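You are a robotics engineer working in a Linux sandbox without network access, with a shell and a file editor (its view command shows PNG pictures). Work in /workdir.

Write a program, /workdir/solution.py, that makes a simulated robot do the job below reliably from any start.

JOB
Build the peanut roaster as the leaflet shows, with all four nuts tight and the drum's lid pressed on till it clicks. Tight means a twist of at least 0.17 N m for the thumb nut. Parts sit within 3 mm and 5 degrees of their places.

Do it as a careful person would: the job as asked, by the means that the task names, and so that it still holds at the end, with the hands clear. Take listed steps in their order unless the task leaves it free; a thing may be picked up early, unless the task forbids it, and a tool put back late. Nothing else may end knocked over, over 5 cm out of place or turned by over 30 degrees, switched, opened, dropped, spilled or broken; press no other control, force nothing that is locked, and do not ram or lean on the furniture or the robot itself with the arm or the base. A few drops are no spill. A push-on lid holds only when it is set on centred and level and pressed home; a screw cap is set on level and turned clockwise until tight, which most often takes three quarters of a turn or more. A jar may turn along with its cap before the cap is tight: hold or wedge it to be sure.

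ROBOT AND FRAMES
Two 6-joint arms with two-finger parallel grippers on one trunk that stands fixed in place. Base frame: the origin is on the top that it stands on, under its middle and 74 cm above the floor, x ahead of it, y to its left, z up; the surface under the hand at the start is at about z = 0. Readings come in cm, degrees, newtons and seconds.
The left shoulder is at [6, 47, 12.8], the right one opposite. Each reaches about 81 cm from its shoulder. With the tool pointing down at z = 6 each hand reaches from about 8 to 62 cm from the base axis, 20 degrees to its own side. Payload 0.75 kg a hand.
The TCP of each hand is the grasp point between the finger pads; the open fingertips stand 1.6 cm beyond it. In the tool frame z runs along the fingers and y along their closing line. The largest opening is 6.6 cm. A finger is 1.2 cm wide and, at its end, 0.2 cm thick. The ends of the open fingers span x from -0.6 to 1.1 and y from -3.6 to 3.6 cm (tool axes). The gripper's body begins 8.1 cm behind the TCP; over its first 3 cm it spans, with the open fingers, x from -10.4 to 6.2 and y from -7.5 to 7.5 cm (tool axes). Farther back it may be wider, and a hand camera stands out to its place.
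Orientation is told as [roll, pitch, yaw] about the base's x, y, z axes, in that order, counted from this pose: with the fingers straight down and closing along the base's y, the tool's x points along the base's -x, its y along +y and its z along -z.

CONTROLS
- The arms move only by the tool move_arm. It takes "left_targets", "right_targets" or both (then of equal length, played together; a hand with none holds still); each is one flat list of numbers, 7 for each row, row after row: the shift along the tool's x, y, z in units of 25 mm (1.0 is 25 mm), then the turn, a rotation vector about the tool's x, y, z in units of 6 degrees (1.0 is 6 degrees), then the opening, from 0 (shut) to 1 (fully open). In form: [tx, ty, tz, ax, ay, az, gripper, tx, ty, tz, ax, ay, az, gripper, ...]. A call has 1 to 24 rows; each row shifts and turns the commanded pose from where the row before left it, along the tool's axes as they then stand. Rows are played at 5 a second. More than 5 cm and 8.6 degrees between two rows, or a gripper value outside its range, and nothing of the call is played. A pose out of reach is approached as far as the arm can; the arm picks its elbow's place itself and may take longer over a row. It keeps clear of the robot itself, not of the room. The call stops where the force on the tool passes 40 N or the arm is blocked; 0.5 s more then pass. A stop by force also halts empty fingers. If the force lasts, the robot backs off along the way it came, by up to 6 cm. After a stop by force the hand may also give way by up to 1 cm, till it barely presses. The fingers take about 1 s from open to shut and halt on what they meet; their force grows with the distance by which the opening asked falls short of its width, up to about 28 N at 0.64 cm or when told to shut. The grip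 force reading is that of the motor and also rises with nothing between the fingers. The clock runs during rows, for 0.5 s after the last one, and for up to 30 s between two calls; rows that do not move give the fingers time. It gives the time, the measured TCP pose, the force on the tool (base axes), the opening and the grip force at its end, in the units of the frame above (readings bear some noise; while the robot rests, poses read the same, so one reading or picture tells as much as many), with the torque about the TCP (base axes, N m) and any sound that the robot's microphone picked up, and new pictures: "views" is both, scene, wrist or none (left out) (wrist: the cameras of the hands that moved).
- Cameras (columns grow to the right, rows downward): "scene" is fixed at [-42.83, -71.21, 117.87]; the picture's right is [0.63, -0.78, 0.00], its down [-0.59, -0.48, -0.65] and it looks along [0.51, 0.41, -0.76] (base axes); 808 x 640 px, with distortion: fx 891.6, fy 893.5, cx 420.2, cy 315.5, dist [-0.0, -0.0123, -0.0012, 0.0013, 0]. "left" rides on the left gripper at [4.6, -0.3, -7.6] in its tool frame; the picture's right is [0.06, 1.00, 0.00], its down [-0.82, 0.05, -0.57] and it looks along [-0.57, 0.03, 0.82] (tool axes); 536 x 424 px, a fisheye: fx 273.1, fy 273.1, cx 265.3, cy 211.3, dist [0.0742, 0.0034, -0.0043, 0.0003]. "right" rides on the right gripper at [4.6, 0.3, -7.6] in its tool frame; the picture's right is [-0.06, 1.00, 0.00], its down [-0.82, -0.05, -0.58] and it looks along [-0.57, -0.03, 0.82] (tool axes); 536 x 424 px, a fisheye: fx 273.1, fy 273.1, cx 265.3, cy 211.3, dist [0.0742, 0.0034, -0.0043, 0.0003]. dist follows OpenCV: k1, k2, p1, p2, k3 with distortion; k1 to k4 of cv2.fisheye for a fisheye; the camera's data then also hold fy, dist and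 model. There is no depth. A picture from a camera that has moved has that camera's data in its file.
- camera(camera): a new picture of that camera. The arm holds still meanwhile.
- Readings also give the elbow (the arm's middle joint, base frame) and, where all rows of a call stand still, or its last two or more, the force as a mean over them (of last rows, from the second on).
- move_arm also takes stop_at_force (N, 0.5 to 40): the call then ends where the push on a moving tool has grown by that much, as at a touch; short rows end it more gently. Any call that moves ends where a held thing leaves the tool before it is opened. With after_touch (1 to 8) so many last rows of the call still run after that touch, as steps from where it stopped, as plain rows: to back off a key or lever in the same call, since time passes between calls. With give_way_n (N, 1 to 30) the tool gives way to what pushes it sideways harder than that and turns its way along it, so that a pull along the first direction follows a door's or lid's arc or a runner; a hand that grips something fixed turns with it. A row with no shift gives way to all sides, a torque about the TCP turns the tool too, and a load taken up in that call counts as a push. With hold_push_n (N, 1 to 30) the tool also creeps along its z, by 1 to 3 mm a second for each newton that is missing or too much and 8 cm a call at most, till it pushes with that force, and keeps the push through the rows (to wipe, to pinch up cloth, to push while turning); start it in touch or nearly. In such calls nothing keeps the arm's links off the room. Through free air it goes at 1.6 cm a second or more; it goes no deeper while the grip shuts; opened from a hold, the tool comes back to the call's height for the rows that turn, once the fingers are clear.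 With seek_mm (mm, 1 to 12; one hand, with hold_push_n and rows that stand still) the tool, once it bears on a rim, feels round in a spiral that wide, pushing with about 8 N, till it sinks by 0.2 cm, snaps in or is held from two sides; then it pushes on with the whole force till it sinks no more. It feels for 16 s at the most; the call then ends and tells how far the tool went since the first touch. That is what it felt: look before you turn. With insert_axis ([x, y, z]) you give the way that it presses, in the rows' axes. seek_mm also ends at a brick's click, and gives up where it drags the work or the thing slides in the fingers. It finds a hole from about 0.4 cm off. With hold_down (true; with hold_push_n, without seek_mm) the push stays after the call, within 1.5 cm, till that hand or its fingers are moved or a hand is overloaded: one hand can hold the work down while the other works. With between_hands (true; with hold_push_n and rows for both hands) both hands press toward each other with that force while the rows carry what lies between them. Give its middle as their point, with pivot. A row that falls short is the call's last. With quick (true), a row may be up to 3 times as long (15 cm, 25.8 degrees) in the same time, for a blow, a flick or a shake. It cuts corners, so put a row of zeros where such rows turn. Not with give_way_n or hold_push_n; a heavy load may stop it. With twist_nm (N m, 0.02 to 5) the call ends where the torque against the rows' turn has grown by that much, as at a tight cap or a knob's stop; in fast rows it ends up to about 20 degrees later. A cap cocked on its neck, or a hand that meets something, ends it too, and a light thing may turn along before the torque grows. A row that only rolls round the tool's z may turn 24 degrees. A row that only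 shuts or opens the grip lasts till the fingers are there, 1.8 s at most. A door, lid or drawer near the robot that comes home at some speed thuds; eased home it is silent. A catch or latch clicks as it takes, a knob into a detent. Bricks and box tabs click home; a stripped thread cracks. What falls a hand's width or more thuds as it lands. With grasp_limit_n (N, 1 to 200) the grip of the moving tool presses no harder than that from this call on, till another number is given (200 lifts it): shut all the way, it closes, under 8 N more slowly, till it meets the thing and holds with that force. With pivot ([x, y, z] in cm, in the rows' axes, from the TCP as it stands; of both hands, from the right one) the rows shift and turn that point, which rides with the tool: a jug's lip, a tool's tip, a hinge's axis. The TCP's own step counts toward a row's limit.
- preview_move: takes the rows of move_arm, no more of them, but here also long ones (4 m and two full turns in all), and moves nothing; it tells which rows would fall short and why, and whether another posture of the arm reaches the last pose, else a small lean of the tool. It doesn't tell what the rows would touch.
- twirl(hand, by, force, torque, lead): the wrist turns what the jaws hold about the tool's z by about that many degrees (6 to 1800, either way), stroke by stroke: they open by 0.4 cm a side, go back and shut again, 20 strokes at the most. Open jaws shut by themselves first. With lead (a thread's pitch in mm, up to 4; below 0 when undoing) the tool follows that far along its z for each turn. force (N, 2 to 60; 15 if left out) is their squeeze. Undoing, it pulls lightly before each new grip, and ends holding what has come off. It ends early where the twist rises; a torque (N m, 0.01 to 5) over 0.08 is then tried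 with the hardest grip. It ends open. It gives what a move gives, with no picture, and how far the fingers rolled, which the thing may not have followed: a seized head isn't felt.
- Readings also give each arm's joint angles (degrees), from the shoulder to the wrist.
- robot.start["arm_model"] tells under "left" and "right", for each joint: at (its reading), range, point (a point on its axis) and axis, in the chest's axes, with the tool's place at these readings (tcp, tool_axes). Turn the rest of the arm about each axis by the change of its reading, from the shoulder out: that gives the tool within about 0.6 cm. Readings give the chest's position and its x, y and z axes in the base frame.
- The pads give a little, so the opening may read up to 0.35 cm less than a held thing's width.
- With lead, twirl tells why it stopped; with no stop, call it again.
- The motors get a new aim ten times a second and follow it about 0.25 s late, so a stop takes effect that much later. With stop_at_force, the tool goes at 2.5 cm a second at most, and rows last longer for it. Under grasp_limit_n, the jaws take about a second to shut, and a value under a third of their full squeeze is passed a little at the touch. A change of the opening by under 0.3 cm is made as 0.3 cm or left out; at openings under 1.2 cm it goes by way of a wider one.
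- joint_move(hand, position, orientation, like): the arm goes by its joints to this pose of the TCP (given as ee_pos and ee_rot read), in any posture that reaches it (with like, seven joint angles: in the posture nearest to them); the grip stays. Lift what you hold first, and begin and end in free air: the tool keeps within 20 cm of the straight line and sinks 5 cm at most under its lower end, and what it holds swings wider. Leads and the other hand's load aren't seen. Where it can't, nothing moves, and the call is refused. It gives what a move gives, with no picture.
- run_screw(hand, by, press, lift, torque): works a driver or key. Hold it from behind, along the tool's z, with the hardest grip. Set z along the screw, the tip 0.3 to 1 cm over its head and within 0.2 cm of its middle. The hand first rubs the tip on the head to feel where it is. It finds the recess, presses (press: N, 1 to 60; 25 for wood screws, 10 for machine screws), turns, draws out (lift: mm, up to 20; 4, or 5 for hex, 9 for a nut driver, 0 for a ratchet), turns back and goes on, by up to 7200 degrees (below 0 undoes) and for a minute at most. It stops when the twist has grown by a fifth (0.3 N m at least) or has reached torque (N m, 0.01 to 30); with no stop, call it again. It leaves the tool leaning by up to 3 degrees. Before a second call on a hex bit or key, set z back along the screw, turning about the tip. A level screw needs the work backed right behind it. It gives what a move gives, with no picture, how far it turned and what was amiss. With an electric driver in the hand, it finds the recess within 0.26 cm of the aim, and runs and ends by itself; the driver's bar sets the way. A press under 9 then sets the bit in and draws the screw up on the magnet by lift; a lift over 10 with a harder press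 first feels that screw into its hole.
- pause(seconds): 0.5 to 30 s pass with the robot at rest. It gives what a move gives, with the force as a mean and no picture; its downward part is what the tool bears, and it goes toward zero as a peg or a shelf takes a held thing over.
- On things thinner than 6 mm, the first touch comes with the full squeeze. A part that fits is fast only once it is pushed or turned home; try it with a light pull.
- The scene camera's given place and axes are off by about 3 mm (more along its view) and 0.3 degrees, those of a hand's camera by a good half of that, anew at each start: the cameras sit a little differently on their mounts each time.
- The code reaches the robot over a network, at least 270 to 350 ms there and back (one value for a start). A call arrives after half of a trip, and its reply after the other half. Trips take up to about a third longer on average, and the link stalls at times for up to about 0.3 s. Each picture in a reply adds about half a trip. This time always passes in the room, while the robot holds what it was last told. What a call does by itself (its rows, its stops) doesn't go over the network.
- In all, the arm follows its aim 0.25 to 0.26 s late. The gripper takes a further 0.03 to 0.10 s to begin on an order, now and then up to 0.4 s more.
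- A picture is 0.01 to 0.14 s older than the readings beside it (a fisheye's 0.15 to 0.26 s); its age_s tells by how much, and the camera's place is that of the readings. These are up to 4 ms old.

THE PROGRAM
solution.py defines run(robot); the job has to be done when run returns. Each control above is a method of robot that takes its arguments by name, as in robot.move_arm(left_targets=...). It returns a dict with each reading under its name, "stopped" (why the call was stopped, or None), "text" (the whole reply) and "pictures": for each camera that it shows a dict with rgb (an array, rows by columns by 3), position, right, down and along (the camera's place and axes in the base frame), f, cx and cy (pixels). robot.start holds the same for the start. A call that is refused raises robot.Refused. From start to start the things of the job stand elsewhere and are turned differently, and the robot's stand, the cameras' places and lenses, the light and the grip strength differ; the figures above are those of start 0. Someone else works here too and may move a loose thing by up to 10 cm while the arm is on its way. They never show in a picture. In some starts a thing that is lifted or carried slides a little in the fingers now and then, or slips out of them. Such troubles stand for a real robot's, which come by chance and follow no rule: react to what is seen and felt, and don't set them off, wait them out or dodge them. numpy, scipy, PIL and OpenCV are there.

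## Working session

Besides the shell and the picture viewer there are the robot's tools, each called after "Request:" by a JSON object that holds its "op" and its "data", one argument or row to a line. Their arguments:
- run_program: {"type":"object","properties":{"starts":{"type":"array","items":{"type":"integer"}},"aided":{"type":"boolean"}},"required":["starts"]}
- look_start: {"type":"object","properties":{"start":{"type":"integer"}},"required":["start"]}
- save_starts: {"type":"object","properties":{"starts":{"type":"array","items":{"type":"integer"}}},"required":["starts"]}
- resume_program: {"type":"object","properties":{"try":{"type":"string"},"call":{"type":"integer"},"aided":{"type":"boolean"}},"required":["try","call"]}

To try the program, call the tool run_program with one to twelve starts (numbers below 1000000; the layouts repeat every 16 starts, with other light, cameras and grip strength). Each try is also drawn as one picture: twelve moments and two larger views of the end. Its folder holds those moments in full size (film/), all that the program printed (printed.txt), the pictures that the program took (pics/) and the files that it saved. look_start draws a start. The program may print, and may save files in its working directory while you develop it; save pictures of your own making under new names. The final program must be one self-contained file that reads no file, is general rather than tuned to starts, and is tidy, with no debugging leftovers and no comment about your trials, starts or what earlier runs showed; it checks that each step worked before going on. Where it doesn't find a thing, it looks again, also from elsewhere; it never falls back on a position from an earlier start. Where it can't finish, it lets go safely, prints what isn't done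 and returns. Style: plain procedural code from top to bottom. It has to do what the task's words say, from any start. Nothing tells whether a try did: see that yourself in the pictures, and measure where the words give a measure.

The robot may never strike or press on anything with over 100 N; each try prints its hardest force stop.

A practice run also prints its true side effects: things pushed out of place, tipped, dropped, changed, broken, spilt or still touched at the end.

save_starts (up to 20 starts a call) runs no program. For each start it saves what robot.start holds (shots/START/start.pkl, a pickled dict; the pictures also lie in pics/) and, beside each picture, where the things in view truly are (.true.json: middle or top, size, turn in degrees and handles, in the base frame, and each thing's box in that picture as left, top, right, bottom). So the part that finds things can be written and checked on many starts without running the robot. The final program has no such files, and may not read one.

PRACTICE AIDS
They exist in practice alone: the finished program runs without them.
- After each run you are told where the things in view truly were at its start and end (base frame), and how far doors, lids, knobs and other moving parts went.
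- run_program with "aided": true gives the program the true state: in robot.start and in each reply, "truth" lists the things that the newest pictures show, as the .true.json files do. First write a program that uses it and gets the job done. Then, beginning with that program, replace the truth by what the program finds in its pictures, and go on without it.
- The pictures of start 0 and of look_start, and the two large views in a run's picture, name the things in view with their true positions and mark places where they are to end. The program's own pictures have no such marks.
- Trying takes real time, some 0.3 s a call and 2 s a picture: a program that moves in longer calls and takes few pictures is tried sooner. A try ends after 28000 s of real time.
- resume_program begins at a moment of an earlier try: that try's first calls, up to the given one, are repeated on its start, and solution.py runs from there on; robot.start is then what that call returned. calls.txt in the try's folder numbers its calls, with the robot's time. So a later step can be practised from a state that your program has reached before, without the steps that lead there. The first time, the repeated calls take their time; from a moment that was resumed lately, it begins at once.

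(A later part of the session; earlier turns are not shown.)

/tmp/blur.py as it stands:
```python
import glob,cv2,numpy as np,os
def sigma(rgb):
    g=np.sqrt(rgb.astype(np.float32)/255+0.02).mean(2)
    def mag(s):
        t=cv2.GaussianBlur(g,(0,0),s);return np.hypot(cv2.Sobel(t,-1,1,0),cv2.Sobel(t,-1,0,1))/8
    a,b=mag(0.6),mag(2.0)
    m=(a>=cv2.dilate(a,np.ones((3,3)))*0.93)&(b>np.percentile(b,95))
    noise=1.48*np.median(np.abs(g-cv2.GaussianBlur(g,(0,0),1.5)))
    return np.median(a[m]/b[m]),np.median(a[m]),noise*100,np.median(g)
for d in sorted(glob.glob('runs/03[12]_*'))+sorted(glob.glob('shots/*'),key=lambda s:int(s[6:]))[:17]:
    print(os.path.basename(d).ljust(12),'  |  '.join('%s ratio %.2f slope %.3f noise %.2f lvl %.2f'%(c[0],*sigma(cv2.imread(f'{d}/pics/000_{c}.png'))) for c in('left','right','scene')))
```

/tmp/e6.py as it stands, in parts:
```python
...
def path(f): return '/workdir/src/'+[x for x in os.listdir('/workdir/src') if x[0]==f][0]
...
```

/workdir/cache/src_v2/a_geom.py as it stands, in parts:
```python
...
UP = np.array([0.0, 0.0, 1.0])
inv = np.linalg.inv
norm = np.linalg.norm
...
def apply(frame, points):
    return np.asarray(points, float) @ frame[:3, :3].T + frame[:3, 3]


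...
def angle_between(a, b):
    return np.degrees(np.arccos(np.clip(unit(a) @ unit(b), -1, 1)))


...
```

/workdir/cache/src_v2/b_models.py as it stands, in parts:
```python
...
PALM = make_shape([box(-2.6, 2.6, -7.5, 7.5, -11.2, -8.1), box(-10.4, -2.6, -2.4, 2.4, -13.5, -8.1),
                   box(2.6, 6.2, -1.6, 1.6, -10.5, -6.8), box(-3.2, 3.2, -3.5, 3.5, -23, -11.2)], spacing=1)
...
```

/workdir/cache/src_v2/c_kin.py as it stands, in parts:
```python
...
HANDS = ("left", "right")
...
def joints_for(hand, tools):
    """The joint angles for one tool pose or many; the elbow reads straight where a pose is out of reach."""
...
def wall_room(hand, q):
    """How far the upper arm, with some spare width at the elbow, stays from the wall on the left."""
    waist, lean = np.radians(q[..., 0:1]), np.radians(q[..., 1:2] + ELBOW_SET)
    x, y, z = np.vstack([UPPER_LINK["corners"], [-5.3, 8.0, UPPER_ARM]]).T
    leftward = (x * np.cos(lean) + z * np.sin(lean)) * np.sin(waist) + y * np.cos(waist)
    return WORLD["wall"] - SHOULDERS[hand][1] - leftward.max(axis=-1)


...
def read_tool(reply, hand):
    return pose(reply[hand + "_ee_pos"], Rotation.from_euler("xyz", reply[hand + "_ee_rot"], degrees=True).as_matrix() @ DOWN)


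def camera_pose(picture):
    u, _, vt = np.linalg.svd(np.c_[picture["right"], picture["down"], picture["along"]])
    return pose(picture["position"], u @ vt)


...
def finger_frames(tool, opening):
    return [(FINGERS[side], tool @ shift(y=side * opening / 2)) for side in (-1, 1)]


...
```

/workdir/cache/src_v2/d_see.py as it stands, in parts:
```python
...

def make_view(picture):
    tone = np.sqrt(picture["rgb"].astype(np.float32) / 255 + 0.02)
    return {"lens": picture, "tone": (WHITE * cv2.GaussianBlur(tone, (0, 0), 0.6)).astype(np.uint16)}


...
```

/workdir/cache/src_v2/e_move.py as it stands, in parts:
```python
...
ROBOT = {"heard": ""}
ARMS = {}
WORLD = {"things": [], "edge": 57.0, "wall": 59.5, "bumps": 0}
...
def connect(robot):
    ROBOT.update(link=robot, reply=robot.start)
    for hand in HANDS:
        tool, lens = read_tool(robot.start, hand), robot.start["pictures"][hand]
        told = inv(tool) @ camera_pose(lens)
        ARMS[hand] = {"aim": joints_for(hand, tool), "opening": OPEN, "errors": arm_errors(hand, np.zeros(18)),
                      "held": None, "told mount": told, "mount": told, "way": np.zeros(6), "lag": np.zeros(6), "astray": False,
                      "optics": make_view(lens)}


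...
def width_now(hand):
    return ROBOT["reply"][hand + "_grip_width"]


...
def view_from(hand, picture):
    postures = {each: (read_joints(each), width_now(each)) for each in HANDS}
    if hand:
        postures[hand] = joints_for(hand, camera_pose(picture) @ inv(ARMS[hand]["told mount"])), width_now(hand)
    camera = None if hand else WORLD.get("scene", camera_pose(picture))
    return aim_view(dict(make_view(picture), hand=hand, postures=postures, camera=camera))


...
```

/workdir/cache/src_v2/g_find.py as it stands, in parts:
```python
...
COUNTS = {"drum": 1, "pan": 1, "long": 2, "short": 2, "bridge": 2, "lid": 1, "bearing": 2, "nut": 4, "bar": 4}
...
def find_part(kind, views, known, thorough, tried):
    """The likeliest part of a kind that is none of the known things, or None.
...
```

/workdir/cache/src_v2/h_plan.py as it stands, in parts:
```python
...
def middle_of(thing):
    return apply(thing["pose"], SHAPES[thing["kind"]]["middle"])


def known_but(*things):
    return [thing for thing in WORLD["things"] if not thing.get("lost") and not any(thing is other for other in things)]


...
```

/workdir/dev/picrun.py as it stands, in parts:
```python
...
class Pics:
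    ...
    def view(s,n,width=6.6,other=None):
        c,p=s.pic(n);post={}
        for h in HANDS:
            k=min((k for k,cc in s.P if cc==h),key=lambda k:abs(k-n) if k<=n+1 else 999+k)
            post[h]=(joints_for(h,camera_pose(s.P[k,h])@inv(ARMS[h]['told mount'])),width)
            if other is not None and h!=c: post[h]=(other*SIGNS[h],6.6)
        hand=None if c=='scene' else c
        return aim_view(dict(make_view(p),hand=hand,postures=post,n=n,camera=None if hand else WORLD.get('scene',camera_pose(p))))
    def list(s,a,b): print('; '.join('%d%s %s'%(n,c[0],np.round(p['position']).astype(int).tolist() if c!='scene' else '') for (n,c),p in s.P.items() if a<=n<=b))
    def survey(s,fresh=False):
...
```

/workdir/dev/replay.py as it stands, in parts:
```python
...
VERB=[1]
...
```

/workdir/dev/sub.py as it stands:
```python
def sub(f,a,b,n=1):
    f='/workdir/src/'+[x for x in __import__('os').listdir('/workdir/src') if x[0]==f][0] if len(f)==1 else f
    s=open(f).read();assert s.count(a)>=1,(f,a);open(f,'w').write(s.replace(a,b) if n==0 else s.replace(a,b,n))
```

View /workdir/viz/cp.png

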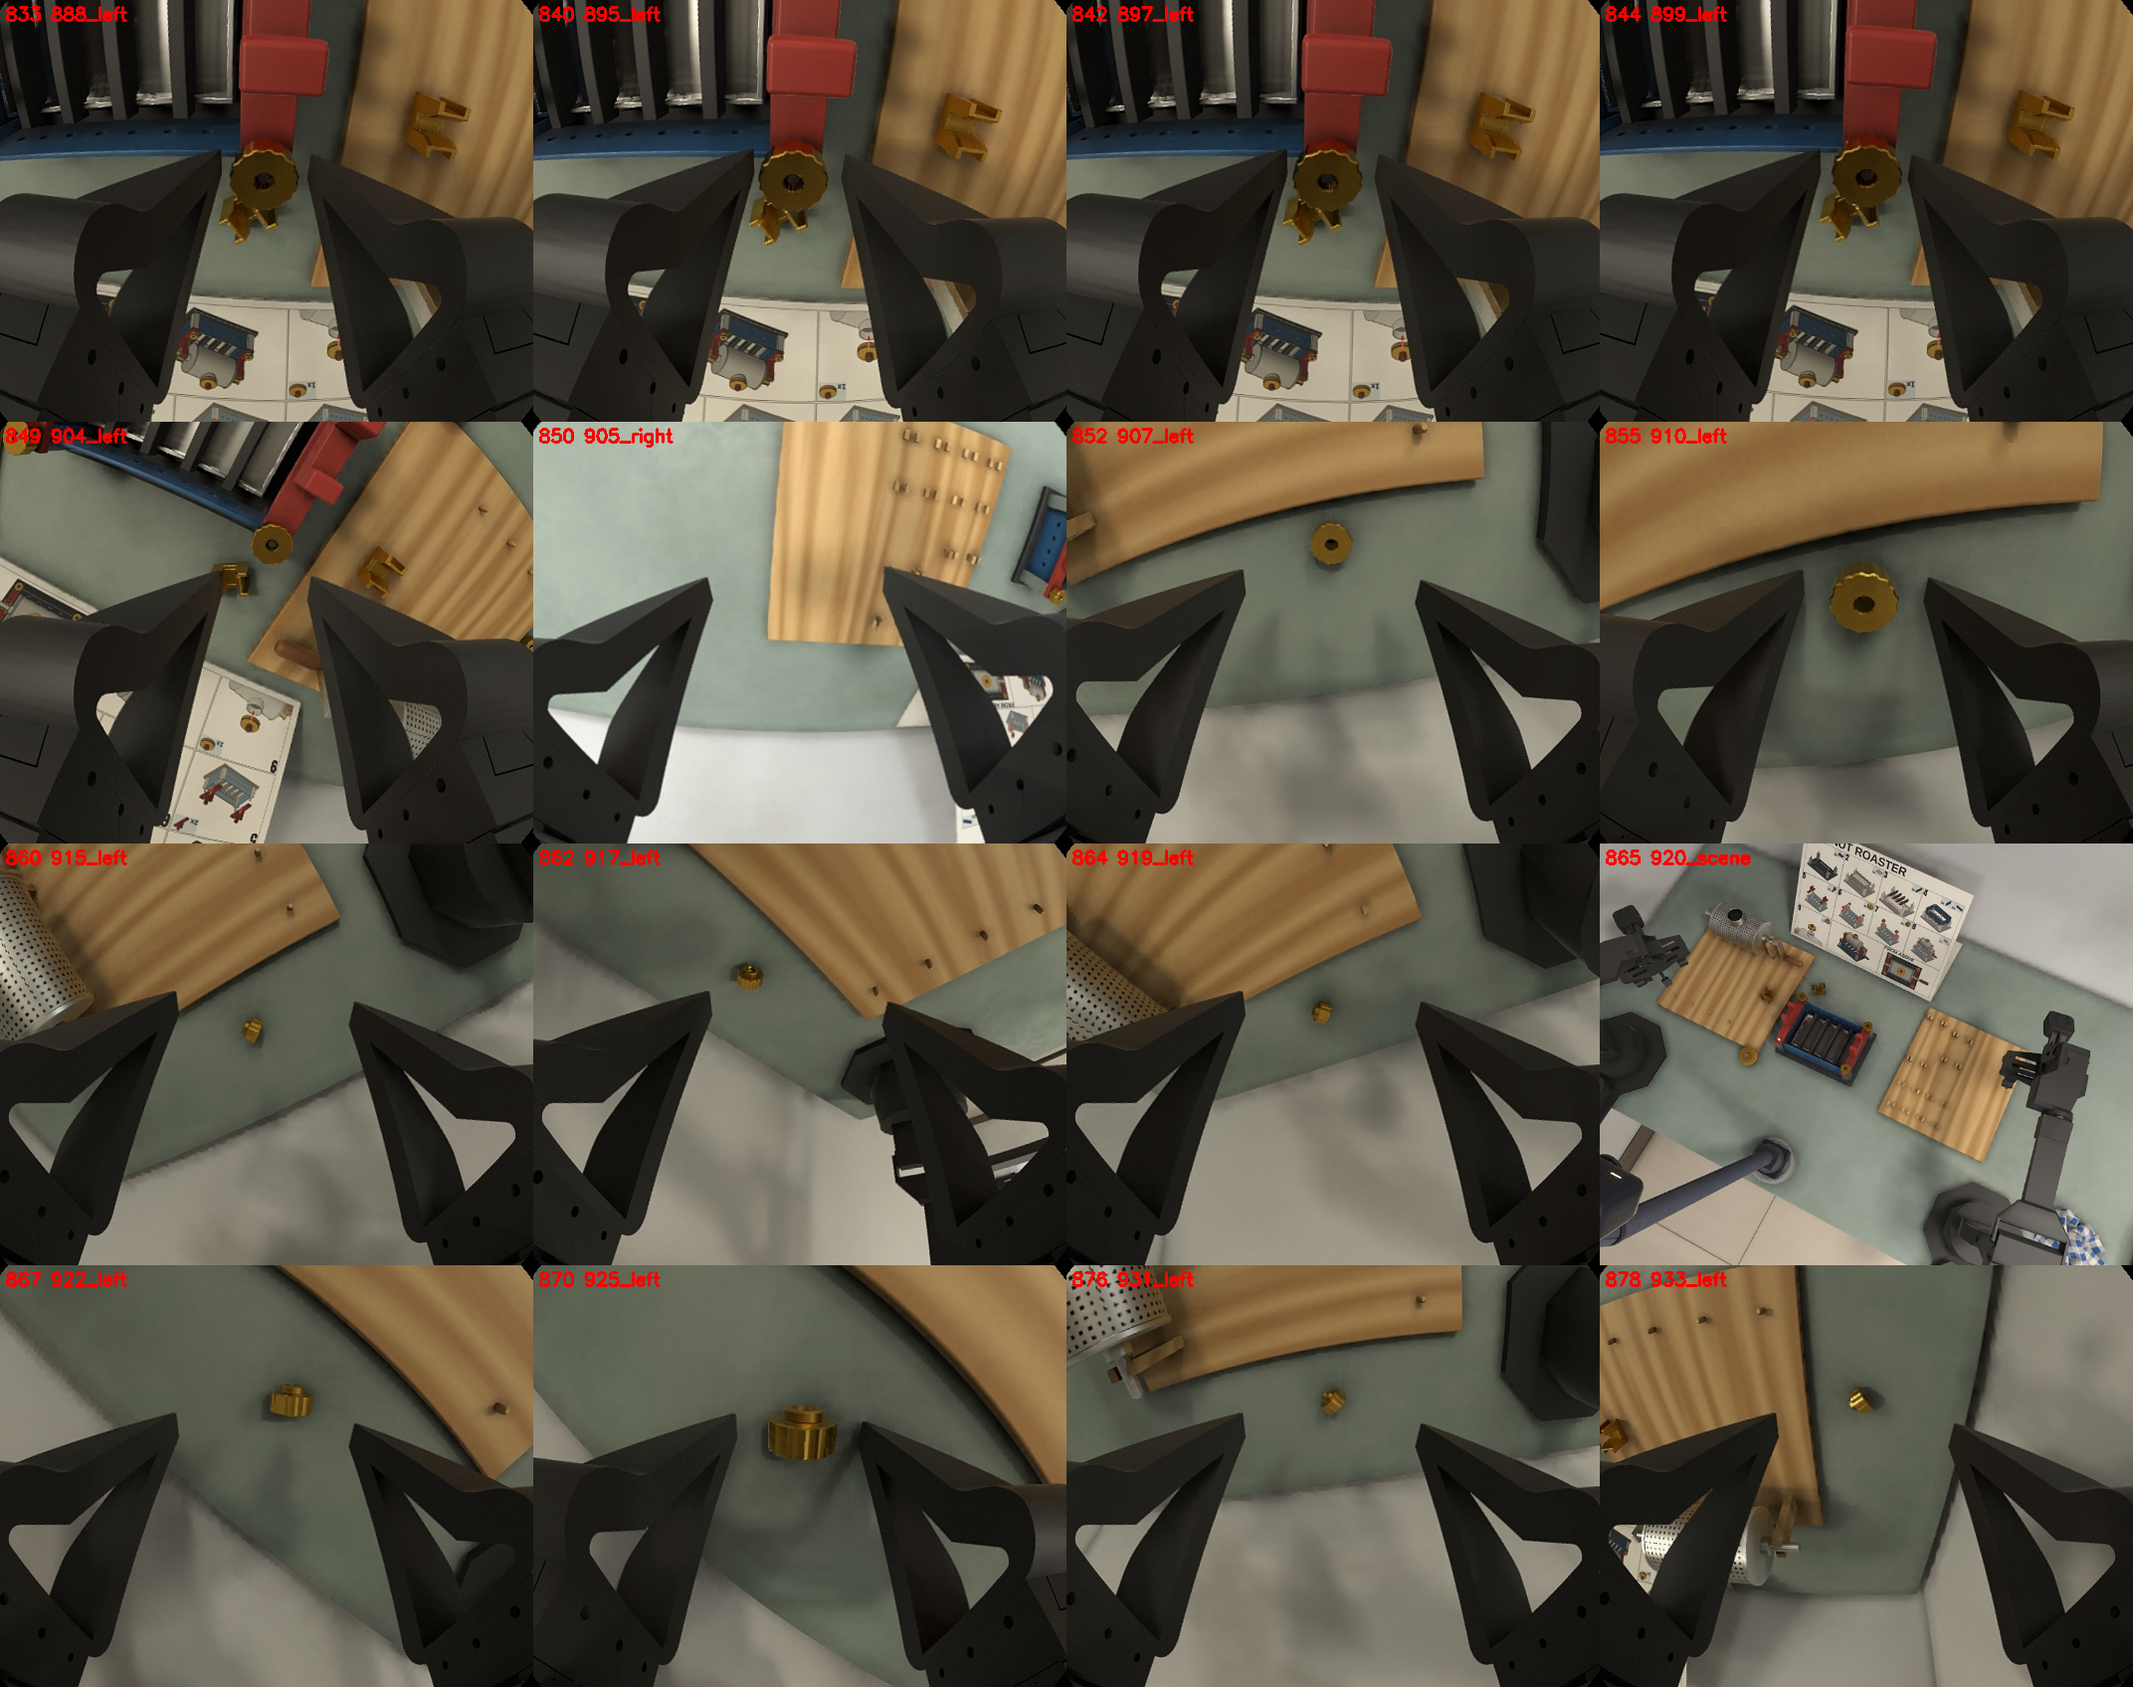

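```bash
cd /workdir && cat > /tmp/a.py <<'E'
exec(open('/workdir/dev/picrun.py').read())
VERB[0]=0
import sys
P=Pics(sys.argv[1]);P.survey()
for n in map(int,sys.argv[3:]):
    w=float(sys.argv[2])
    v=P.view(n,w);q=v['postures']['left'][0]
    low=[apply(f,s['corners'])[:,2].min() for s,f in finger_frames(v['tool'],w)]
    print(n,q.round(1),v['tool'][:3,3],'x',v['tool'][:3,0],'y',v['tool'][:3,1],'z',v['tool'][:3,2],'tips',np.round(low,2),'palm',apply(v['tool'],PALM['corners']).min(0),apply(v['tool'],PALM['corners']).max(0),'wall',WORLD['wall'],wall_room('left',q))
E
python /tmp/a.py 032_start82 4.6 907 910 922 925 945 948; python /tmp/a.py 032_start81 3.6 1112 1184; sed -n 890,900p runs/032_start82/calls.txt | tr '\n' ';'; sed -n 1118,1126p runs/032_start81/calls.txt | tr '\n' ';'; grep -n "^FINGERS\|^OPEN_TIPS" -B8 -A3 src/b_models.py
```

```text
907 [  3.  -14.4 133.5   5.7  60.9 -68.4] [30.39 49.34  8.87] x [-0.26 -0.96 -0.  ] y [-0.96  0.26  0.01] z [-0.01  0.01 -1.  ] tips [7.34 7.4 ] palm [22.57 42.86 15.63] [38.45 59.95 31.93] wall 65.0 10.37970480615429
910 [  2.4  -5.2 140.    6.8  45.5 -69.8] [30.28 49.33  2.17] x [-0.26 -0.96 -0.01] y [-0.96  0.26  0.02] z [-0.02  0.02 -1.  ] tips [0.6  0.72] palm [22.52 42.72  8.85] [38.41 59.83 25.29] wall 65.0 10.095258612696755
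922 [  10.4  -19.9  140.7    3.    41.4 -108.5] [32.73 52.31  8.61] x [ 0.54 -0.83  0.13] y [-0.79 -0.55 -0.26] z [ 0.29  0.04 -0.96] tips [7.75 6.52] palm [21.33 45.61 14.06] [37.72 62.01 31.94] wall 65.0 11.903736167031033
925 [  11.8   -9.5  146.9   -1.7   24.8 -102.9] [32.86 52.48  2.26] x [ 0.54 -0.83  0.15] y [-0.79 -0.56 -0.26] z [ 0.3   0.02 -0.95] tips [1.4  0.19] palm [21.36 45.94  7.68] [37.77 62.3  25.6 ] wall 65.0 11.067245515246547
945 [-10.2 -15.2 105.2  20.2 115.4  14.9] [25.73 48.98 26.06] x [-0.85  0.24  0.47] y [0.34 0.93 0.15] z [-0.4   0.29 -0.87] tips [24.33 25.05] palm [22.64 38.15 27.83] [40.8  54.18 48.08] wall 65.0 8.820850166221469
1112 [-46.4  -7.8 145.3  -1.7  64.2  -2.8] [15.84 35.99  2.78] x [-0.64  0.67  0.37] y [ 0.72  0.69 -0.01] z [-0.26  0.26 -0.93] tips [1.36 1.32] palm [10.9  23.8   6.41] [27.79 40.81 25.35] wall 65.0 9.95957795282305
1184 [-62.4  -3.7 143.9   9.6  68.1   5.9] [15.35 35.97  2.81] x [-0.19  0.85  0.49] y [0.98 0.2  0.04] z [-0.06  0.49 -0.87] tips [1.37 1.52] palm [ 8.01 20.06  4.64] [23.9  38.23 24.53] wall 65.0 10.64911272972657
890 1497.9 s camera;891 1500.3 s move_arm;892 1500.6 s camera;893 1502.8 s move_arm;894 1503.0 s camera;895 1506.4 s move_arm;896 1506.7 s camera;897 1512.3 s move_arm;898 1512.6 s camera;899 1518.0 s move_arm;900 1518.3 s camera;1118 1926.9 s camera;1119 1932.6 s move_arm;1120 1932.9 s camera;1121 1934.8 s move_arm;1122 1936.2 s move_arm;1123 1936.5 s camera;1124 1938.3 s move_arm;1125 1940.1 s move_arm;1126 1943.5 s move_arm;91-
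92-
93-# ---------------------------------------------------------------- the gripper and the room
94-
95-FINGER = [np.array([[x, y, 1.5 - back] for back in (0, 5.6) for x in (0.89 + 0.186 * back, -0.11 - 0.369 * back)
96-                    for y in (0.104 * back - 0.02, 0.14 + 0.464 * back)]),
97-          extrude([(-2.2, -4.1), (1.9, -4.1), (2.6, -6), (-2.45, -5.9), (-2.3, -8.1), (2.3, -8.1)], 0.4, 2.9, 1),
98-          lathe([(0.85, 0.4), (0.85, 2.6)], 1, (2.25, -5.5), 8)]
99:FINGERS = {side: make_shape([solid * [1, side, 1] for solid in FINGER]) for side in (-1, 1)}
100-OPEN_BLADES = make_shape(mirrored([FINGER[0] + [0, 3.3, 0]], [1]), spacing=0.12)
101:OPEN_TIPS = with_edges(OPEN_BLADES, OPEN_BLADES["points"][:, 2] > -3)
102-PALM = make_shape([box(-2.6, 2.6, -7.5, 7.5, -11.2, -8.1), box(-10.4, -2.6, -2.4, 2.4, -13.5, -8.1),
103-                   box(2.6, 6.2, -1.6, 1.6, -10.5, -6.8), box(-3.2, 3.2, -3.5, 3.5, -23, -11.2)], spacing=1)
104-UPPER_LINK = make_shape([box(-8, -3.5, -3.2, 3.2, 10, 32), box(-3.5, 2.5, -4.5, 4.5, 27, 33)], spacing=2)Traceback (most recent call last):
  File "/tmp/a.py", line 7, in <module>
    v=P.view(n,w);q=v['postures']['left'][0]
  File "<string>", line 15, in view
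  File "<string>", line 12, in pic
ValueError: not enough values to unpack (expected 1, got 0)
```

```bash
cd /workdir && cat > /tmp/a.py <<'E'
exec(open('/workdir/dev/picrun.py').read())
for d in sorted(glob.glob('/workdir/runs/*/log.pkl')):
    try: L=pickle.load(open(d,'rb'))
    except Exception as e: continue
    if not isinstance(L,dict) or 'calls' not in L: continue
    for i,(nm,kw,r) in enumerate(L['calls']):
        if nm!='move_arm' or 'time' not in r: continue
        for h in HANDS:
            if h+'_targets' in kw:
                q=joints_for(h,read_tool(r,h))
                if q[2]>143.5 or (r['stopped'] and 'force' in r['stopped'] and int(d.split('/')[-2][:3])>17): print(d.split('/')[-2],i+1,h[0],q.round(0),np.round(r[h+'_ee_pos']),r[h+'_ft_force'],r[h+'_grip_width'],(r['stopped'] or '')[:50])
E
python /tmp/a.py | tail -90
```

```text
028_start57 908 l [-26. -17. 154.  17.  56. -42.] [20. 46.  2.] [-0.1, -0.5, 5.6] 3.18 
028_start57 910 l [-26. -16. 154.  17.  56. -43.] [20. 46.  2.] [0.2, -1.0, 8.1] 2.24 
028_start57 911 l [-26. -28. 148.  15.  73. -37.] [20. 46.  8.] [-0.1, -0.7, -3.6] 2.24 
028_start57 1151 l [-49. -12. 144.  -7.  53. 140.] [18. 30.  4.] [0.0, 1.2, 6.2] 3.6 
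028_start57 1153 l [-49. -12. 144.  -7.  52. 139.] [18. 30.  4.] [-0.6, -1.2, 10.1] 1.41 
028_start59 121 r [ -1. -21. 148.  14.  59.  60.] [ 23. -43.   6.] [0.5, -0.3, 2.3] 2.99 
028_start59 122 r [ -1. -15. 151.  15.  52.  56.] [ 23. -43.   3.] [-0.6, -0.2, 1.6] 2.99 
028_start59 124 r [ -1. -15. 151.  15.  51.  55.] [ 23. -43.   2.] [-0.6, -2.3, 10.3] 0.75 
028_start59 125 r [ -1. -26. 144.  13.  67.  62.] [ 23. -43.   9.] [-0.3, -1.1, -4.6] 0.75 
028_start59 598 l [-12.  -6. 146.  -0.  63.   5.] [20. 44.  2.] [0.5, -0.2, 1.3] 4.59 
028_start59 600 l [-12.  -6. 146.  -0.  63.   5.] [20. 44.  2.] [2.2, -1.1, 5.8] 2.14 
028_start59 754 l [  2. -29. 145.   1.  66.   8.] [23. 48.  9.] [3.2, -0.4, 1.3] 6.6 
028_start59 756 l [  3. -24. 150.   2.  56.   8.] [23. 48.  5.] [-0.5, 0.6, 2.5] 4.59 
028_start59 757 l [  3. -19. 153.   2.  47.   8.] [23. 48.  2.] [0.9, -0.2, 1.9] 4.59 
028_start59 759 l [  3. -19. 154.   2.  47.   9.] [23. 48.  2.] [3.1, 0.6, 1.0] 2.24 
028_start59 760 l [  1. -28. 146.   1.  64.   8.] [23. 48.  8.] [-0.5, 0.5, -2.7] 2.24 
028_start59 896 l [-51.  -8. 145.  15.  60. 157.] [20. 37.  3.] [0.4, -1.4, 1.5] 3.81 
028_start59 898 l [-51. -11. 144.  14.  64. 159.] [20. 37.  4.] [-0.5, -0.4, -3.0] 3.81 
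028_start59 899 l [-51.  -8. 146.  15.  60. 158.] [20. 37.  3.] [0.6, -0.8, 2.0] 3.81 
028_start59 901 l [-51.  -8. 146.  15.  60. 158.] [20. 37.  2.] [0.0, 0.6, 2.6] 2.24 
028_start60 43 l [ -8.  -7. 137. -18.  46.  88.] [32. 39.  5.] [-2.6, 0.9, 4.6] 2.44 stopped in row 6 (left hand): the force on the too
028_start60 104 r [ 70. -21. 148. -12.  47. -60.] [ 16. -28.   5.] [-0.2, 0.7, 1.9] 3.0 
028_start60 105 r [ 70. -16. 151. -14.  39. -56.] [ 16. -28.   2.] [0.3, 0.0, 2.1] 3.0 
028_start60 107 r [ 70. -15. 151. -14.  39. -56.] [ 16. -28.   2.] [0.1, 0.0, 2.1] 0.76 
028_start60 108 r [ 69. -25. 144. -11.  54. -62.] [ 16. -28.   8.] [0.0, 0.0, -4.1] 0.76 
028_start60 613 l [-30.  -5. 144.  -7.  60. -17.] [19. 37.  2.] [0.4, -0.5, 2.3] 4.6 
028_start60 615 l [-30.  -5. 144.  -7.  60. -18.] [19. 37.  2.] [-0.8, -0.2, 2.2] 2.24 
028_start60 762 l [  6. -27. 144.  -1.  62.   6.] [25. 49.  8.] [0.4, -0.7, 1.8] 6.6 
028_start60 764 l [  6. -21. 148.  -1.  53.   6.] [25. 49.  5.] [0.3, 0.3, 2.1] 3.2 
028_start60 765 l [  6. -16. 151.  -1.  45.   5.] [25. 49.  2.] [0.5, -1.1, 1.4] 3.2 
028_start60 767 l [  6. -16. 151.  -1.  45.   5.] [24. 49.  2.] [-0.7, 0.0, 4.8] 2.28 
028_start60 768 l [  6. -25. 145.  -1.  61.   5.] [24. 49.  8.] [0.5, -0.5, -3.0] 2.28 
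028_start60 903 l [ 23. -27. 144.  -3.  64.  -7.] [23. 53.  9.] [0.1, 0.5, 0.9] 6.6 
028_start60 905 l [ 25. -21. 148.  -4.  54.  -4.] [23. 53.  5.] [0.2, -0.1, 1.5] 4.6 
028_start60 906 l [ 25. -16. 151.  -4.  46.  -5.] [23. 54.  2.] [0.8, 0.0, 1.7] 4.6 
028_start60 908 l [ 25. -16. 152.  -4.  46.  -5.] [23. 54.  2.] [0.1, 0.3, 2.0] 2.12 
028_start60 909 l [ 24. -26. 145.  -4.  62.  -6.] [23. 53.  8.] [0.5, 0.3, -2.6] 2.12 
028_start60 1122 l [-31. -11. 145.  -3.  45. -43.] [25. 35.  3.] [-0.9, 0.5, 6.3] 2.96 
028_start60 1124 l [-31. -11. 145.  -3.  44. -43.] [25. 35.  3.] [0.2, -2.0, 6.2] 2.16 
028_start61 43 l [  6. -10. 145.  -0.  45.  -5.] [28. 49.  2.] [1.0, 0.0, 2.1] 2.48 
028_start61 45 l [  6. -10. 145.   0.  44.  -5.] [28. 49.  2.] [0.8, 0.1, 2.3] 0.25 
028_start61 895 l [-60. -28. 145.   0.  62.   8.] [15. 31.  9.] [0.3, -0.3, 1.2] 6.6 
028_start61 897 l [-58. -23. 149.  -1.  54.  10.] [16. 31.  5.] [0.1, 0.2, 1.9] 4.6 
028_start61 898 l [-58. -17. 152.  -1.  45.  10.] [15. 31.  2.] [0.7, 0.9, 1.5] 4.6 
028_start61 900 l [-58. -16. 152.  -1.  45.  10.] [15. 31.  2.] [1.4, -1.1, 0.3] 2.27 
028_start61 901 l [-59. -27. 145.  -1.  61.  10.] [15. 31.  8.] [0.7, -0.8, -2.6] 2.27 
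028_start61 922 l [-16. -13. 145.   1.  47.  46.] [27. 41.  3.] [0.0, 0.5, 2.7] 4.6 
028_start61 924 l [-16. -13. 145.   1.  47.  46.] [27. 41.  3.] [-0.4, 0.1, 1.2] 2.27 
028_start61 937 l [-14. -11. 144.   0.  49. -11.] [27. 42.  3.] [1.1, 0.0, 1.6] 4.55 
028_start61 939 l [-14. -11. 144.  -0.  49. -11.] [27. 42.  3.] [-1.1, -0.3, 4.6] 2.3 
028_start61 1319 l [-47. -18. 146.  16.  60.  57.] [21. 37.  5.] [-0.6, -0.3, 1.9] 4.35 
028_start61 1320 l [-47. -13. 149.  16.  52.  55.] [21. 37.  3.] [-4.4, 0.1, 15.5] 4.25 
028_start61 1322 l [-47. -13. 149.  17.  52.  55.] [22. 37.  3.] [2.9, -1.6, 8.0] 2.15 
028_start62 897 l [  1. -35. 144.   0.  74.  40.] [21. 47. 11.] [1.7, -0.2, 1.5] 6.6 
028_start62 899 l [  3. -31. 150.   0.  63.  42.] [21. 48.  7.] [0.6, -0.7, 2.1] 2.9 
028_start62 900 l [  3. -25. 154.  -0.  54.  43.] [21. 48.  4.] [0.6, -0.2, 1.4] 2.9 
028_start62 902 l [  3. -33. 146.  -0.  70.  43.] [21. 48. 10.] [1.1, -0.2, -2.8] 2.9 
028_start62 914 l [-22.  -0. 145.  19.  66.  20.] [21. 47.  2.] [0.4, -0.5, 1.7] 4.6 
028_start62 916 l [-22.   0. 145.  19.  66.  20.] [21. 47.  2.] [-1.7, -0.6, 3.5] 2.28 
029_start49 125 l [-53. -14. 144.   2.  71.  -3.] [15. 36.  6.] [0.6, -1.4, 2.2] 3.57 
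029_start49 126 l [-53.  -9. 146.   2.  63.  -3.] [15. 36.  3.] [0.1, -0.6, 4.2] 3.57 
029_start49 128 l [-53.  -9. 146.   2.  64.  -3.] [15. 36.  3.] [1.0, -0.3, 7.8] 1.39 
029_start52 92 l [-26. -14. 144.  -8.  64. -18.] [20. 37.  5.] [0.7, -0.8, 2.2] 4.4 
029_start52 93 l [-26.  -9. 147.  -9.  57. -17.] [20. 37.  2.] [0.3, -0.6, 4.5] 4.4 
029_start52 95 l [-26.  -9. 147.  -9.  57. -17.] [20. 38.  2.] [0.8, 3.5, 17.0] 2.16 
029_start53 90 l [ 16. -21. 148.  -2.  51.  36.] [24. 52.  5.] [0.4, 1.2, 1.5] 4.39 
029_start53 91 l [ 17. -15. 151.  -2.  43.  36.] [24. 52.  2.] [0.5, -0.8, 2.5] 4.39 
029_start53 93 l [ 16. -15. 152.  -3.  43.  36.] [24. 51.  2.] [-5.4, -7.1, 16.0] 2.16 
029_start53 94 l [ 16. -26. 145.  -4.  60.  37.] [24. 51.  8.] [-0.1, -0.2, -2.8] 2.16 
029_start60 82 l [-28. -10. 144.  -7.  46. -38.] [25. 35.  3.] [1.3, 0.2, 2.6] 3.0 
029_start60 84 l [-28. -10. 144.  -6.  46. -38.] [25. 35.  3.] [0.5, 0.2, 8.7] 2.16 
029_start61 77 l [-47. -18. 146.  15.  60.  59.] [21. 37.  5.] [0.2, 0.5, 2.3] 4.35 
029_start61 78 l [-47. -13. 149.  17.  52.  56.] [21. 37.  3.] [-4.0, 1.2, 13.1] 4.28 
029_start61 80 l [-47. -13. 149.  17.  51.  55.] [22. 37.  3.] [-0.5, -1.0, 14.1] 2.15 
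030_start49 123 l [-52. -14. 144.   2.  71.  -3.] [15. 36.  6.] [0.7, 0.2, 1.2] 3.57 
030_start49 124 l [-53.  -9. 146.   2.  63.  -3.] [15. 36.  3.] [-0.1, -0.7, 10.3] 3.57 
030_start49 126 l [-52.  -9. 146.   2.  64.  -3.] [15. 36.  3.] [0.6, 1.5, 13.7] 1.39 
030_start52 90 l [-27. -14. 144.  -8.  64. -18.] [20. 37.  5.] [0.9, -0.2, 2.3] 4.4 
030_start52 91 l [-27.  -9. 147.  -8.  57. -16.] [20. 37.  2.] [0.3, -1.1, 2.1] 4.4 
030_start52 93 l [-26.  -9. 147.  -8.  57. -16.] [20. 38.  2.] [1.3, 0.7, 8.0] 2.16 
030_start53 85 l [ 18. -25. 144.  -4.  61.  38.] [25. 52.  8.] [0.1, 0.2, 2.7] 6.6 
030_start53 87 l [ 18. -20. 148.  -3.  53.  39.] [24. 52.  5.] [-0.3, 1.1, 2.3] 4.39 
030_start53 88 l [ 17. -14. 150.  -3.  44.  38.] [24. 52.  2.] [0.6, 0.1, 2.0] 4.39 
030_start53 90 l [ 17. -14. 151.  -3.  44.  38.] [24. 52.  2.] [-1.4, 0.2, 5.2] 2.16 
030_start53 91 l [ 17. -24. 144.  -4.  60.  38.] [24. 51.  8.] [0.9, 0.1, -2.7] 2.16 
030_start60 80 l [-29. -11. 145.  -5.  45. -39.] [25. 35.  3.] [0.4, -0.8, 1.7] 2.96 
030_start60 82 l [-28. -11. 145.  -5.  45. -39.] [25. 35.  3.] [-0.6, 0.9, 10.6] 2.16 
030_start61 82 l [-47. -19. 146.  15.  60.  58.] [21. 37.  6.] [0.7, -0.4, 2.3] 4.35 
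030_start61 83 l [-47. -13. 149.  17.  52.  55.] [21. 37.  3.] [-4.1, 2.0, 16.9] 4.25 
030_start61 85 l [-47. -13. 149.  18.  51.  54.] [22. 37.  3.] [3.1, -1.1, 10.5] 2.15 
```

```bash
cd /workdir && python /tmp/blur.py | head -20; cat > /tmp/b.py <<'E'
exec(open('/tmp/blur.py').read().split('for d in')[0])
for r in ('032_start78','032_start74','032_start75','031_start66'):
  for c in ('left','right'):
    fs=sorted(glob.glob(f'/workdir/runs/{r}/pics/*_{c}.png'),key=lambda f:int(os.path.basename(f).split('_')[0]))[:13]
    print(r,c,' '.join('%.2f'%sigma(cv2.imread(f))[0] for f in fs))
E
python /tmp/b.py
```

```text
031_start64  l ratio 1.78 slope 0.085 noise 0.38 lvl 0.67  |  r ratio 2.06 slope 0.122 noise 0.30 lvl 0.72  |  s ratio 2.15 slope 0.091 noise 0.52 lvl 0.73
031_start65  l ratio 2.10 slope 0.139 noise 0.49 lvl 0.69  |  r ratio 2.15 slope 0.131 noise 0.59 lvl 0.72  |  s ratio 2.48 slope 0.119 noise 0.77 lvl 0.72
031_start66  l ratio 1.86 slope 0.101 noise 0.67 lvl 0.60  |  r ratio 2.15 slope 0.133 noise 0.77 lvl 0.70  |  s ratio 2.28 slope 0.102 noise 0.42 lvl 0.80
031_start67  l ratio 2.15 slope 0.107 noise 0.51 lvl 0.69  |  r ratio 1.99 slope 0.118 noise 0.36 lvl 0.74  |  s ratio 2.27 slope 0.109 noise 0.63 lvl 0.72
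031_start68  l ratio 2.00 slope 0.112 noise 0.29 lvl 0.69  |  r ratio 2.07 slope 0.130 noise 0.39 lvl 0.76  |  s ratio 2.45 slope 0.108 noise 0.51 lvl 0.75
031_start69  l ratio 2.07 slope 0.122 noise 0.73 lvl 0.60  |  r ratio 2.25 slope 0.138 noise 0.29 lvl 0.70  |  s ratio 2.14 slope 0.096 noise 0.53 lvl 0.70
031_start70  l ratio 2.00 slope 0.128 noise 0.70 lvl 0.67  |  r ratio 2.14 slope 0.135 noise 0.43 lvl 0.74  |  s ratio 2.46 slope 0.133 noise 0.77 lvl 0.75
031_start71  l ratio 2.44 slope 0.186 noise 0.44 lvl 0.63  |  r ratio 2.02 slope 0.125 noise 0.60 lvl 0.72  |  s ratio 2.19 slope 0.108 noise 0.60 lvl 0.72
031_start72  l ratio 2.26 slope 0.136 noise 0.86 lvl 0.62  |  r ratio 2.02 slope 0.119 noise 0.75 lvl 0.66  |  s ratio 2.37 slope 0.102 noise 0.45 lvl 0.74
031_start73  l ratio 2.22 slope 0.132 noise 0.27 lvl 0.67  |  r ratio 2.17 slope 0.138 noise 0.47 lvl 0.86  |  s ratio 2.16 slope 0.101 noise 0.27 lvl 0.77
032_start74  l ratio 1.93 slope 0.120 noise 0.35 lvl 0.76  |  r ratio 1.75 slope 0.117 noise 0.27 lvl 0.83  |  s ratio 2.40 slope 0.133 noise 0.34 lvl 0.78
032_start75  l ratio 2.41 slope 0.156 noise 0.73 lvl 0.69  |  r ratio 1.96 slope 0.130 noise 0.70 lvl 0.75  |  s ratio 2.30 slope 0.107 noise 0.59 lvl 0.79
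032_start76  l ratio 2.09 slope 0.113 noise 0.32 lvl 0.67  |  r ratio 1.80 slope 0.096 noise 0.43 lvl 0.72  |  s ratio 2.48 slope 0.106 noise 0.31 lvl 0.69
032_start77  l ratio 1.81 slope 0.086 noise 0.35 lvl 0.61  |  r ratio 2.07 slope 0.119 noise 0.54 lvl 0.79  |  s ratio 2.21 slope 0.097 noise 0.48 lvl 0.71
032_start78  l ratio 1.78 slope 0.107 noise 0.40 lvl 0.67  |  r ratio 1.69 slope 0.107 noise 0.29 lvl 0.78  |  s ratio 2.49 slope 0.112 noise 0.65 lvl 0.69
032_start79  l ratio 2.33 slope 0.123 noise 0.26 lvl 0.61  |  r ratio 2.01 slope 0.118 noise 0.25 lvl 0.72  |  s ratio 2.48 slope 0.118 noise 0.36 lvl 0.73
032_start80  l ratio 2.19 slope 0.122 noise 0.78 lvl 0.69  |  r ratio 1.97 slope 0.111 noise 0.31 lvl 0.76  |  s ratio 2.16 slope 0.106 noise 0.60 lvl 0.74
032_start81  l ratio 2.19 slope 0.140 noise 0.98 lvl 0.64  |  r ratio 2.02 slope 0.119 noise 0.80 lvl 0.66  |  s ratio 2.11 slope 0.083 noise 0.43 lvl 0.66
032_start82  l ratio 2.37 slope 0.143 noise 0.49 lvl 0.58  |  r ratio 2.06 slope 0.125 noise 0.43 lvl 0.67  |  s ratio 2.54 slope 0.114 noise 0.28 lvl 0.72
032_start83  l ratio 2.10 slope 0.103 noise 0.24 lvl 0.70  |  r ratio 2.15 slope 0.129 noise 0.60 lvl 0.79  |  s ratio 2.28 slope 0.102 noise 0.40 lvl 0.75
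032_start78 left 1.78 1.80 1.83 1.84 1.82 1.80 1.84 1.83 1.79 1.79 1.79 1.80 1.78
032_start78 right 1.69 1.69 1.70 1.71 1.72 1.69 1.72 1.75 1.72 1.72 1.71 1.72 1.71
032_start74 left 1.93 1.89 1.93 1.89 1.90 1.88 1.92 1.90 1.87 1.87 1.87 1.89 1.86
032_start74 right 1.75 1.74 1.75 1.76 1.76 1.74 1.76 1.79 1.75 1.77 1.76 1.77 1.76
032_start75 left 2.41 2.36 2.40 2.36 2.38 2.35 2.39 2.37 2.30 2.33 2.28 2.35 2.31
032_start75 right 1.96 1.96 1.98 1.98 1.97 1.96 2.00 2.02 1.98 1.99 1.99 2.00 1.98
031_start66 left 1.86 1.81 1.83 1.83 1.83 1.81 1.85 1.83 1.80 1.80 1.78 1.81 1.80
031_start66 right 2.15 2.14 2.13 2.15 2.16 2.14 2.17 2.21 2.13 2.19 2.12 2.17 2.15
```

```bash
cd /workdir && cat > /tmp/ev.py <<'E'
exec(open('/workdir/dev/picrun.py').read())
VERB[0]=0
def sharpened(rgb, gain, w=1.0):
    f=rgb.astype(np.float32)
    return np.clip(f+gain*(f-cv2.GaussianBlur(f, (0, 0), w))+0.5,0,255).astype(np.uint8)
def crispness(rgb):
    grey = np.sqrt(rgb.astype(np.float32) / 255 + 0.02).mean(axis=2)
    fine, coarse = (norm(np.gradient(cv2.GaussianBlur(grey, (0, 0), width)), axis=0) for width in (0.6, 2.0))
    ridges = (fine >= 0.93 * cv2.dilate(fine, np.ones((3, 3)))) & (coarse > np.percentile(coarse, 95))
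    return np.median(fine[ridges] / coarse[ridges])
name,target,w=sys.argv[1],float(sys.argv[2]),float(sys.argv[3])
P=Pics(name)
G={h:next((g for g in np.arange(0,3,0.1) if crispness(sharpened(ROBOT['reply']['pictures'][h]['rgb'],g,w))>=target),3) for h in HANDS}
old=Pics.pic
def pic(s,n):
    c,p=old(s,n)
    return c,dict(p,rgb=sharpened(p['rgb'],G.get(c,0),w))
Pics.pic=pic
P.name=name+'_%s_%s'%(target,w)
FOUND=0.5
P.survey(True)
out=[name,target,w,{h:round(G[h],1) for h in G},[round(float(crispness(ROBOT['reply']['pictures'][h]['rgb'])),2) for h in HANDS]]
print(*out)
print('  ',' '.join('%s %.2f'%(t['kind'][:5],t.get('merit',0)) for t in WORLD['things'][4:]))
print('   z',' '.join('%.2f'%t['pose'][2,3] for t in WORLD['things'][4:]), 'mount',[ARMS[h]['mount'][:3,3].round(2) for h in HANDS])
FOUND=-1
f=[]
for kind in COUNTS:
    r=[find_part(kind,P.views,known_but(),th,{}) for th in (False,)]
    f.append('%s %.2f'%(kind,max([x['merit'] for x in r if x]+[0])))
print('   false',*f)
E
export OMP_NUM_THREADS=1 OPENBLAS_NUM_THREADS=1
time (for a in "0 1.0" "2.1 1.0" "2.1 1.5" "2.25 1.0"; do echo 032_start78 $a; done | xargs -P2 -L1 python /tmp/ev.py)
```

```text
032_start78 2.1 1.0 {'left': np.float64(1.1), 'right': np.float64(1.9)} [1.83, 1.73]
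   long 0.74 long 0.58 short 0.64 short 0.71 drum 0.68 pan 0.88 bridg 0.89 bridg 0.91 lid 0.78 beari 0.78 beari 0.75 nut 0.85 nut 0.84 nut 0.81 nut 0.80 bar 0.87 bar 0.89 bar 0.84 bar 0.92
   z 1.19 1.15 1.19 1.19 7.94 0.98 0.12 0.26 0.02 1.00 0.08 0.94 -0.08 -0.08 -0.07 1.07 1.02 0.02 1.04 mount [array([ 4.7 , -0.11, -7.78]), array([ 4.5 ,  0.35, -7.77])]
   false drum 0.47 pan 0.44 long 0.48 short 0.55 bridge 0.00 lid 0.00 bearing 0.00 nut 0.00 bar 0.49
032_start78 0.0 1.0 {'left': np.float64(0.0), 'right': np.float64(0.0)} [1.83, 1.73]
   long 0.64 long 0.53 short 0.50 short 0.60 drum 0.61 pan 0.82 bridg 0.78 bridg 0.82 lid 0.72 beari 0.70 beari 0.66 nut 0.78 nut 0.77 nut 0.75 nut 0.72 bar 0.80 bar 0.84 bar 0.81 bar 0.76
   z 1.22 1.13 1.27 1.22 7.92 0.95 0.13 0.25 0.03 0.97 0.08 -0.09 0.92 -0.11 -0.05 1.07 1.04 1.04 0.09 mount [array([ 4.7 , -0.11, -7.77]), array([ 4.5 ,  0.35, -7.77])]
   false drum 0.43 pan 0.36 long 0.37 short 0.42 bridge 0.00 lid 0.00 bearing 0.00 nut 0.00 bar 0.44
032_start78 2.1 1.5 {'left': np.float64(0.8), 'right': np.float64(1.2)} [1.83, 1.73]
   long 0.75 long 0.58 short 0.64 short 0.71 drum 0.67 pan 0.89 bridg 0.89 bridg 0.91 lid 0.79 beari 0.79 beari 0.76 nut 0.85 nut 0.86 nut 0.82 nut 0.81 bar 0.87 bar 0.89 bar 0.92 bar 0.84
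   z 1.20 1.14 1.20 1.20 7.94 0.98 0.12 0.26 0.02 1.00 0.08 0.93 -0.09 -0.08 -0.07 1.07 1.03 1.04 0.02 mount [array([ 4.7 , -0.11, -7.77]), array([ 4.5 ,  0.35, -7.77])]
   false drum 0.47 pan 0.45 long 0.48 short 0.56 bridge 0.00 lid 0.00 bearing 0.00 nut 0.00 bar 0.50
032_start78 2.25 1.0 {'left': np.float64(1.7), 'right': np.float64(2.6)} [1.83, 1.73]
   long 0.77 long 0.60 short 0.67 short 0.73 drum 0.69 pan 0.91 bridg 0.92 bridg 0.93 lid 0.81 beari 0.81 beari 0.78 nut 0.88 nut 0.88 nut 0.84 nut 0.83 bar 0.89 bar 0.90 bar 0.94 bar 0.86
   z 1.18 1.15 1.18 1.18 7.95 0.98 0.13 0.27 0.01 1.01 0.08 0.94 -0.07 -0.07 -0.07 1.08 1.02 1.03 0.01 mount [array([ 4.7 , -0.11, -7.77]), array([ 4.49,  0.35, -7.77])]
   false drum 0.44 pan 0.47 long 0.46 short 0.57 bridge 0.00 lid 0.00 bearing 0.00 nut 0.00 bar 0.52
real	3m31.230s
user	6m12.583s
sys	0m0.718s
```

```bash
cd /workdir && python - <<'E'
exec(open('dev/sub.py').read())
sub('d','''def make_view(picture):
''','''def sharpened(picture, gain):
    rgb = np.ascontiguousarray(picture["rgb"], np.uint8)
    return dict(picture, rgb=cv2.addWeighted(rgb, 1 + gain, cv2.GaussianBlur(rgb, (0, 0), 1.5), -gain, 0))


def crispness(picture):
    """How much steeper the picture's strong edges are than in a smoothed copy."""
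    grey = np.sqrt(picture["rgb"].astype(np.float32) / 255 + 0.02).mean(axis=2)
    fine, coarse = (norm(np.gradient(cv2.GaussianBlur(grey, (0, 0), width)), axis=0) for width in (0.6, 2.0))
    ridges = (fine >= 0.93 * cv2.dilate(fine, np.ones((3, 3), np.uint8))) & (coarse > np.percentile(coarse, 95))
    return np.median(fine[ridges] / coarse[ridges])


def sharpening_for(picture):
    """By how much the pictures of a soft camera are to be sharpened, so that edges count alike in all cameras."""
    return next((gain for gain in np.arange(0, 2, 0.1) if crispness(sharpened(picture, gain)) > 2.08), 2.0)


def make_view(picture):
''')
sub('e','''                      "optics": make_view(lens)}
''','''                      "optics": make_view(lens), "sharpening": sharpening_for(lens)}
''')
sub('e','''        postures[hand] = joints_for(hand, camera_pose(picture) @ inv(ARMS[hand]["told mount"])), width_now(hand)
''','''        postures[hand] = joints_for(hand, camera_pose(picture) @ inv(ARMS[hand]["told mount"])), width_now(hand)
        picture = sharpened(picture, ARMS[hand]["sharpening"])
''')
sub('/workdir/dev/picrun.py',"        hand=None if c=='scene' else c\n","        hand=None if c=='scene' else c\n        if hand: p=sharpened(p,ARMS[hand]['sharpening'])\n")
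E
cat > dev/falsecheck.py <<'E'
exec(open('/workdir/dev/picrun.py').read())
VERB[0]=0
name=sys.argv[1]
P=Pics(name);P.survey(True)
o=['%s sharp %s true: '%(name,[round(float(ARMS[h]['sharpening']),1) for h in HANDS])+' '.join('%s %.2f'%(k,min(t.get('merit',0) for t in WORLD['things'] if t['kind']==k)) for k in COUNTS)]
FOUND=-1;WORLD['enough']=-1
for kind in COUNTS:
    r=[x for x in [find_part(kind,P.views,known_but(),th,{}) for th in (False,True)] if x]
    if r:
        b=max(r,key=lambda x:x['merit'])
        if b['merit']>0.48: o.append('     false %s %.2f (score %.2f) %s tilt %.0f'%(kind,b['merit'],b['score'],middle_of(b).round(0),angle_between(b['pose'][:3,2],UP)))
print('\n'.join(o),flush=True)
E
export OMP_NUM_THREADS=1 OPENBLAS_NUM_THREADS=1
(ls runs | grep '^03[12]_' | head -16 | xargs -P2 -L1 python dev/falsecheck.py > /tmp/false.txt 2>&1 &) ; sleep 560; cat /tmp/false.txt
```

```text
031_start64 sharp [0.8, 0.0] true: drum 0.70 pan 0.90 long 0.75 short 0.76 bridge 0.92 lid 0.79 bearing 0.82 nut 0.83 bar 0.80
     false pan 0.50 (score 0.21) [ 76. -63.   4.] tilt 42
     false bar 0.87 (score 0.79) [59. 20.  8.] tilt 62
031_start65 sharp [0.0, 0.0] true: drum 0.65 pan 0.90 long 0.61 short 0.70 bridge 0.92 lid 0.79 bearing 0.72 nut 0.86 bar 0.95
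     false pan 0.53 (score 0.38) [23. 65.  8.] tilt 155
     false long 0.58 (score 0.51) [  5. -73.   4.] tilt 10
     false short 0.69 (score 0.51) [  4. -70.   3.] tilt 14
     false bridge 0.67 (score 0.53) [ 12. -77.   7.] tilt 113
     false bar 0.59 (score 0.44) [ 41. -21.   2.] tilt 5
031_start66 sharp [0.4, 0.0] true: drum 0.68 pan 0.87 long 0.75 short 0.69 bridge 0.90 lid 0.83 bearing 0.73 nut 0.82 bar 0.91
     false drum 0.51 (score 0.20) [ 76. -51.   4.] tilt 85
     false pan 0.56 (score 0.38) [24. 64. 11.] tilt 155
     false short 0.63 (score 0.46) [  5. -67.   4.] tilt 9
     false bridge 0.63 (score 0.56) [ 16. -77.   6.] tilt 133
     false bar 0.68 (score 0.50) [59. 26.  7.] tilt 62
031_start67 sharp [0.0, 0.1] true: drum 0.72 pan 0.96 long 0.72 short 0.75 bridge 0.93 lid 0.79 bearing 0.81 nut 0.87 bar 0.64
     false long 0.69 (score 0.60) [  0. -67.  12.] tilt 15
     false short 0.63 (score 0.63) [  1. -67.   8.] tilt 1
     false bar 0.63 (score 0.68) [65. 17.  8.] tilt 16
031_start68 sharp [0.1, 0.0] true: drum 0.70 pan 0.92 long 0.68 short 0.69 bridge 0.86 lid 0.79 bearing 0.80 nut 0.86 bar 0.87
     false pan 0.49 (score 0.30) [ 74. -48.   5.] tilt 136
     false short 0.61 (score 0.43) [  1. -72.   1.] tilt 83
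     false bridge 0.65 (score 0.67) [ 16. -71.  12.] tilt 130
     false bar 0.82 (score 0.72) [62. 21. 11.] tilt 62
031_start69 sharp [0.0, 0.0] true: drum 0.66 pan 0.87 long 0.67 short 0.75 bridge 0.91 lid 0.80 bearing 0.73 nut 0.87 bar 0.90
     false long 0.56 (score 0.58) [ 11. -67.   4.] tilt 21
     false short 0.60 (score 0.64) [  7. -61.   2.] tilt 7
     false bridge 0.67 (score 0.68) [ 18. -71.  11.] tilt 132
     false bar 0.86 (score 0.76) [61. 20. 11.] tilt 99
```

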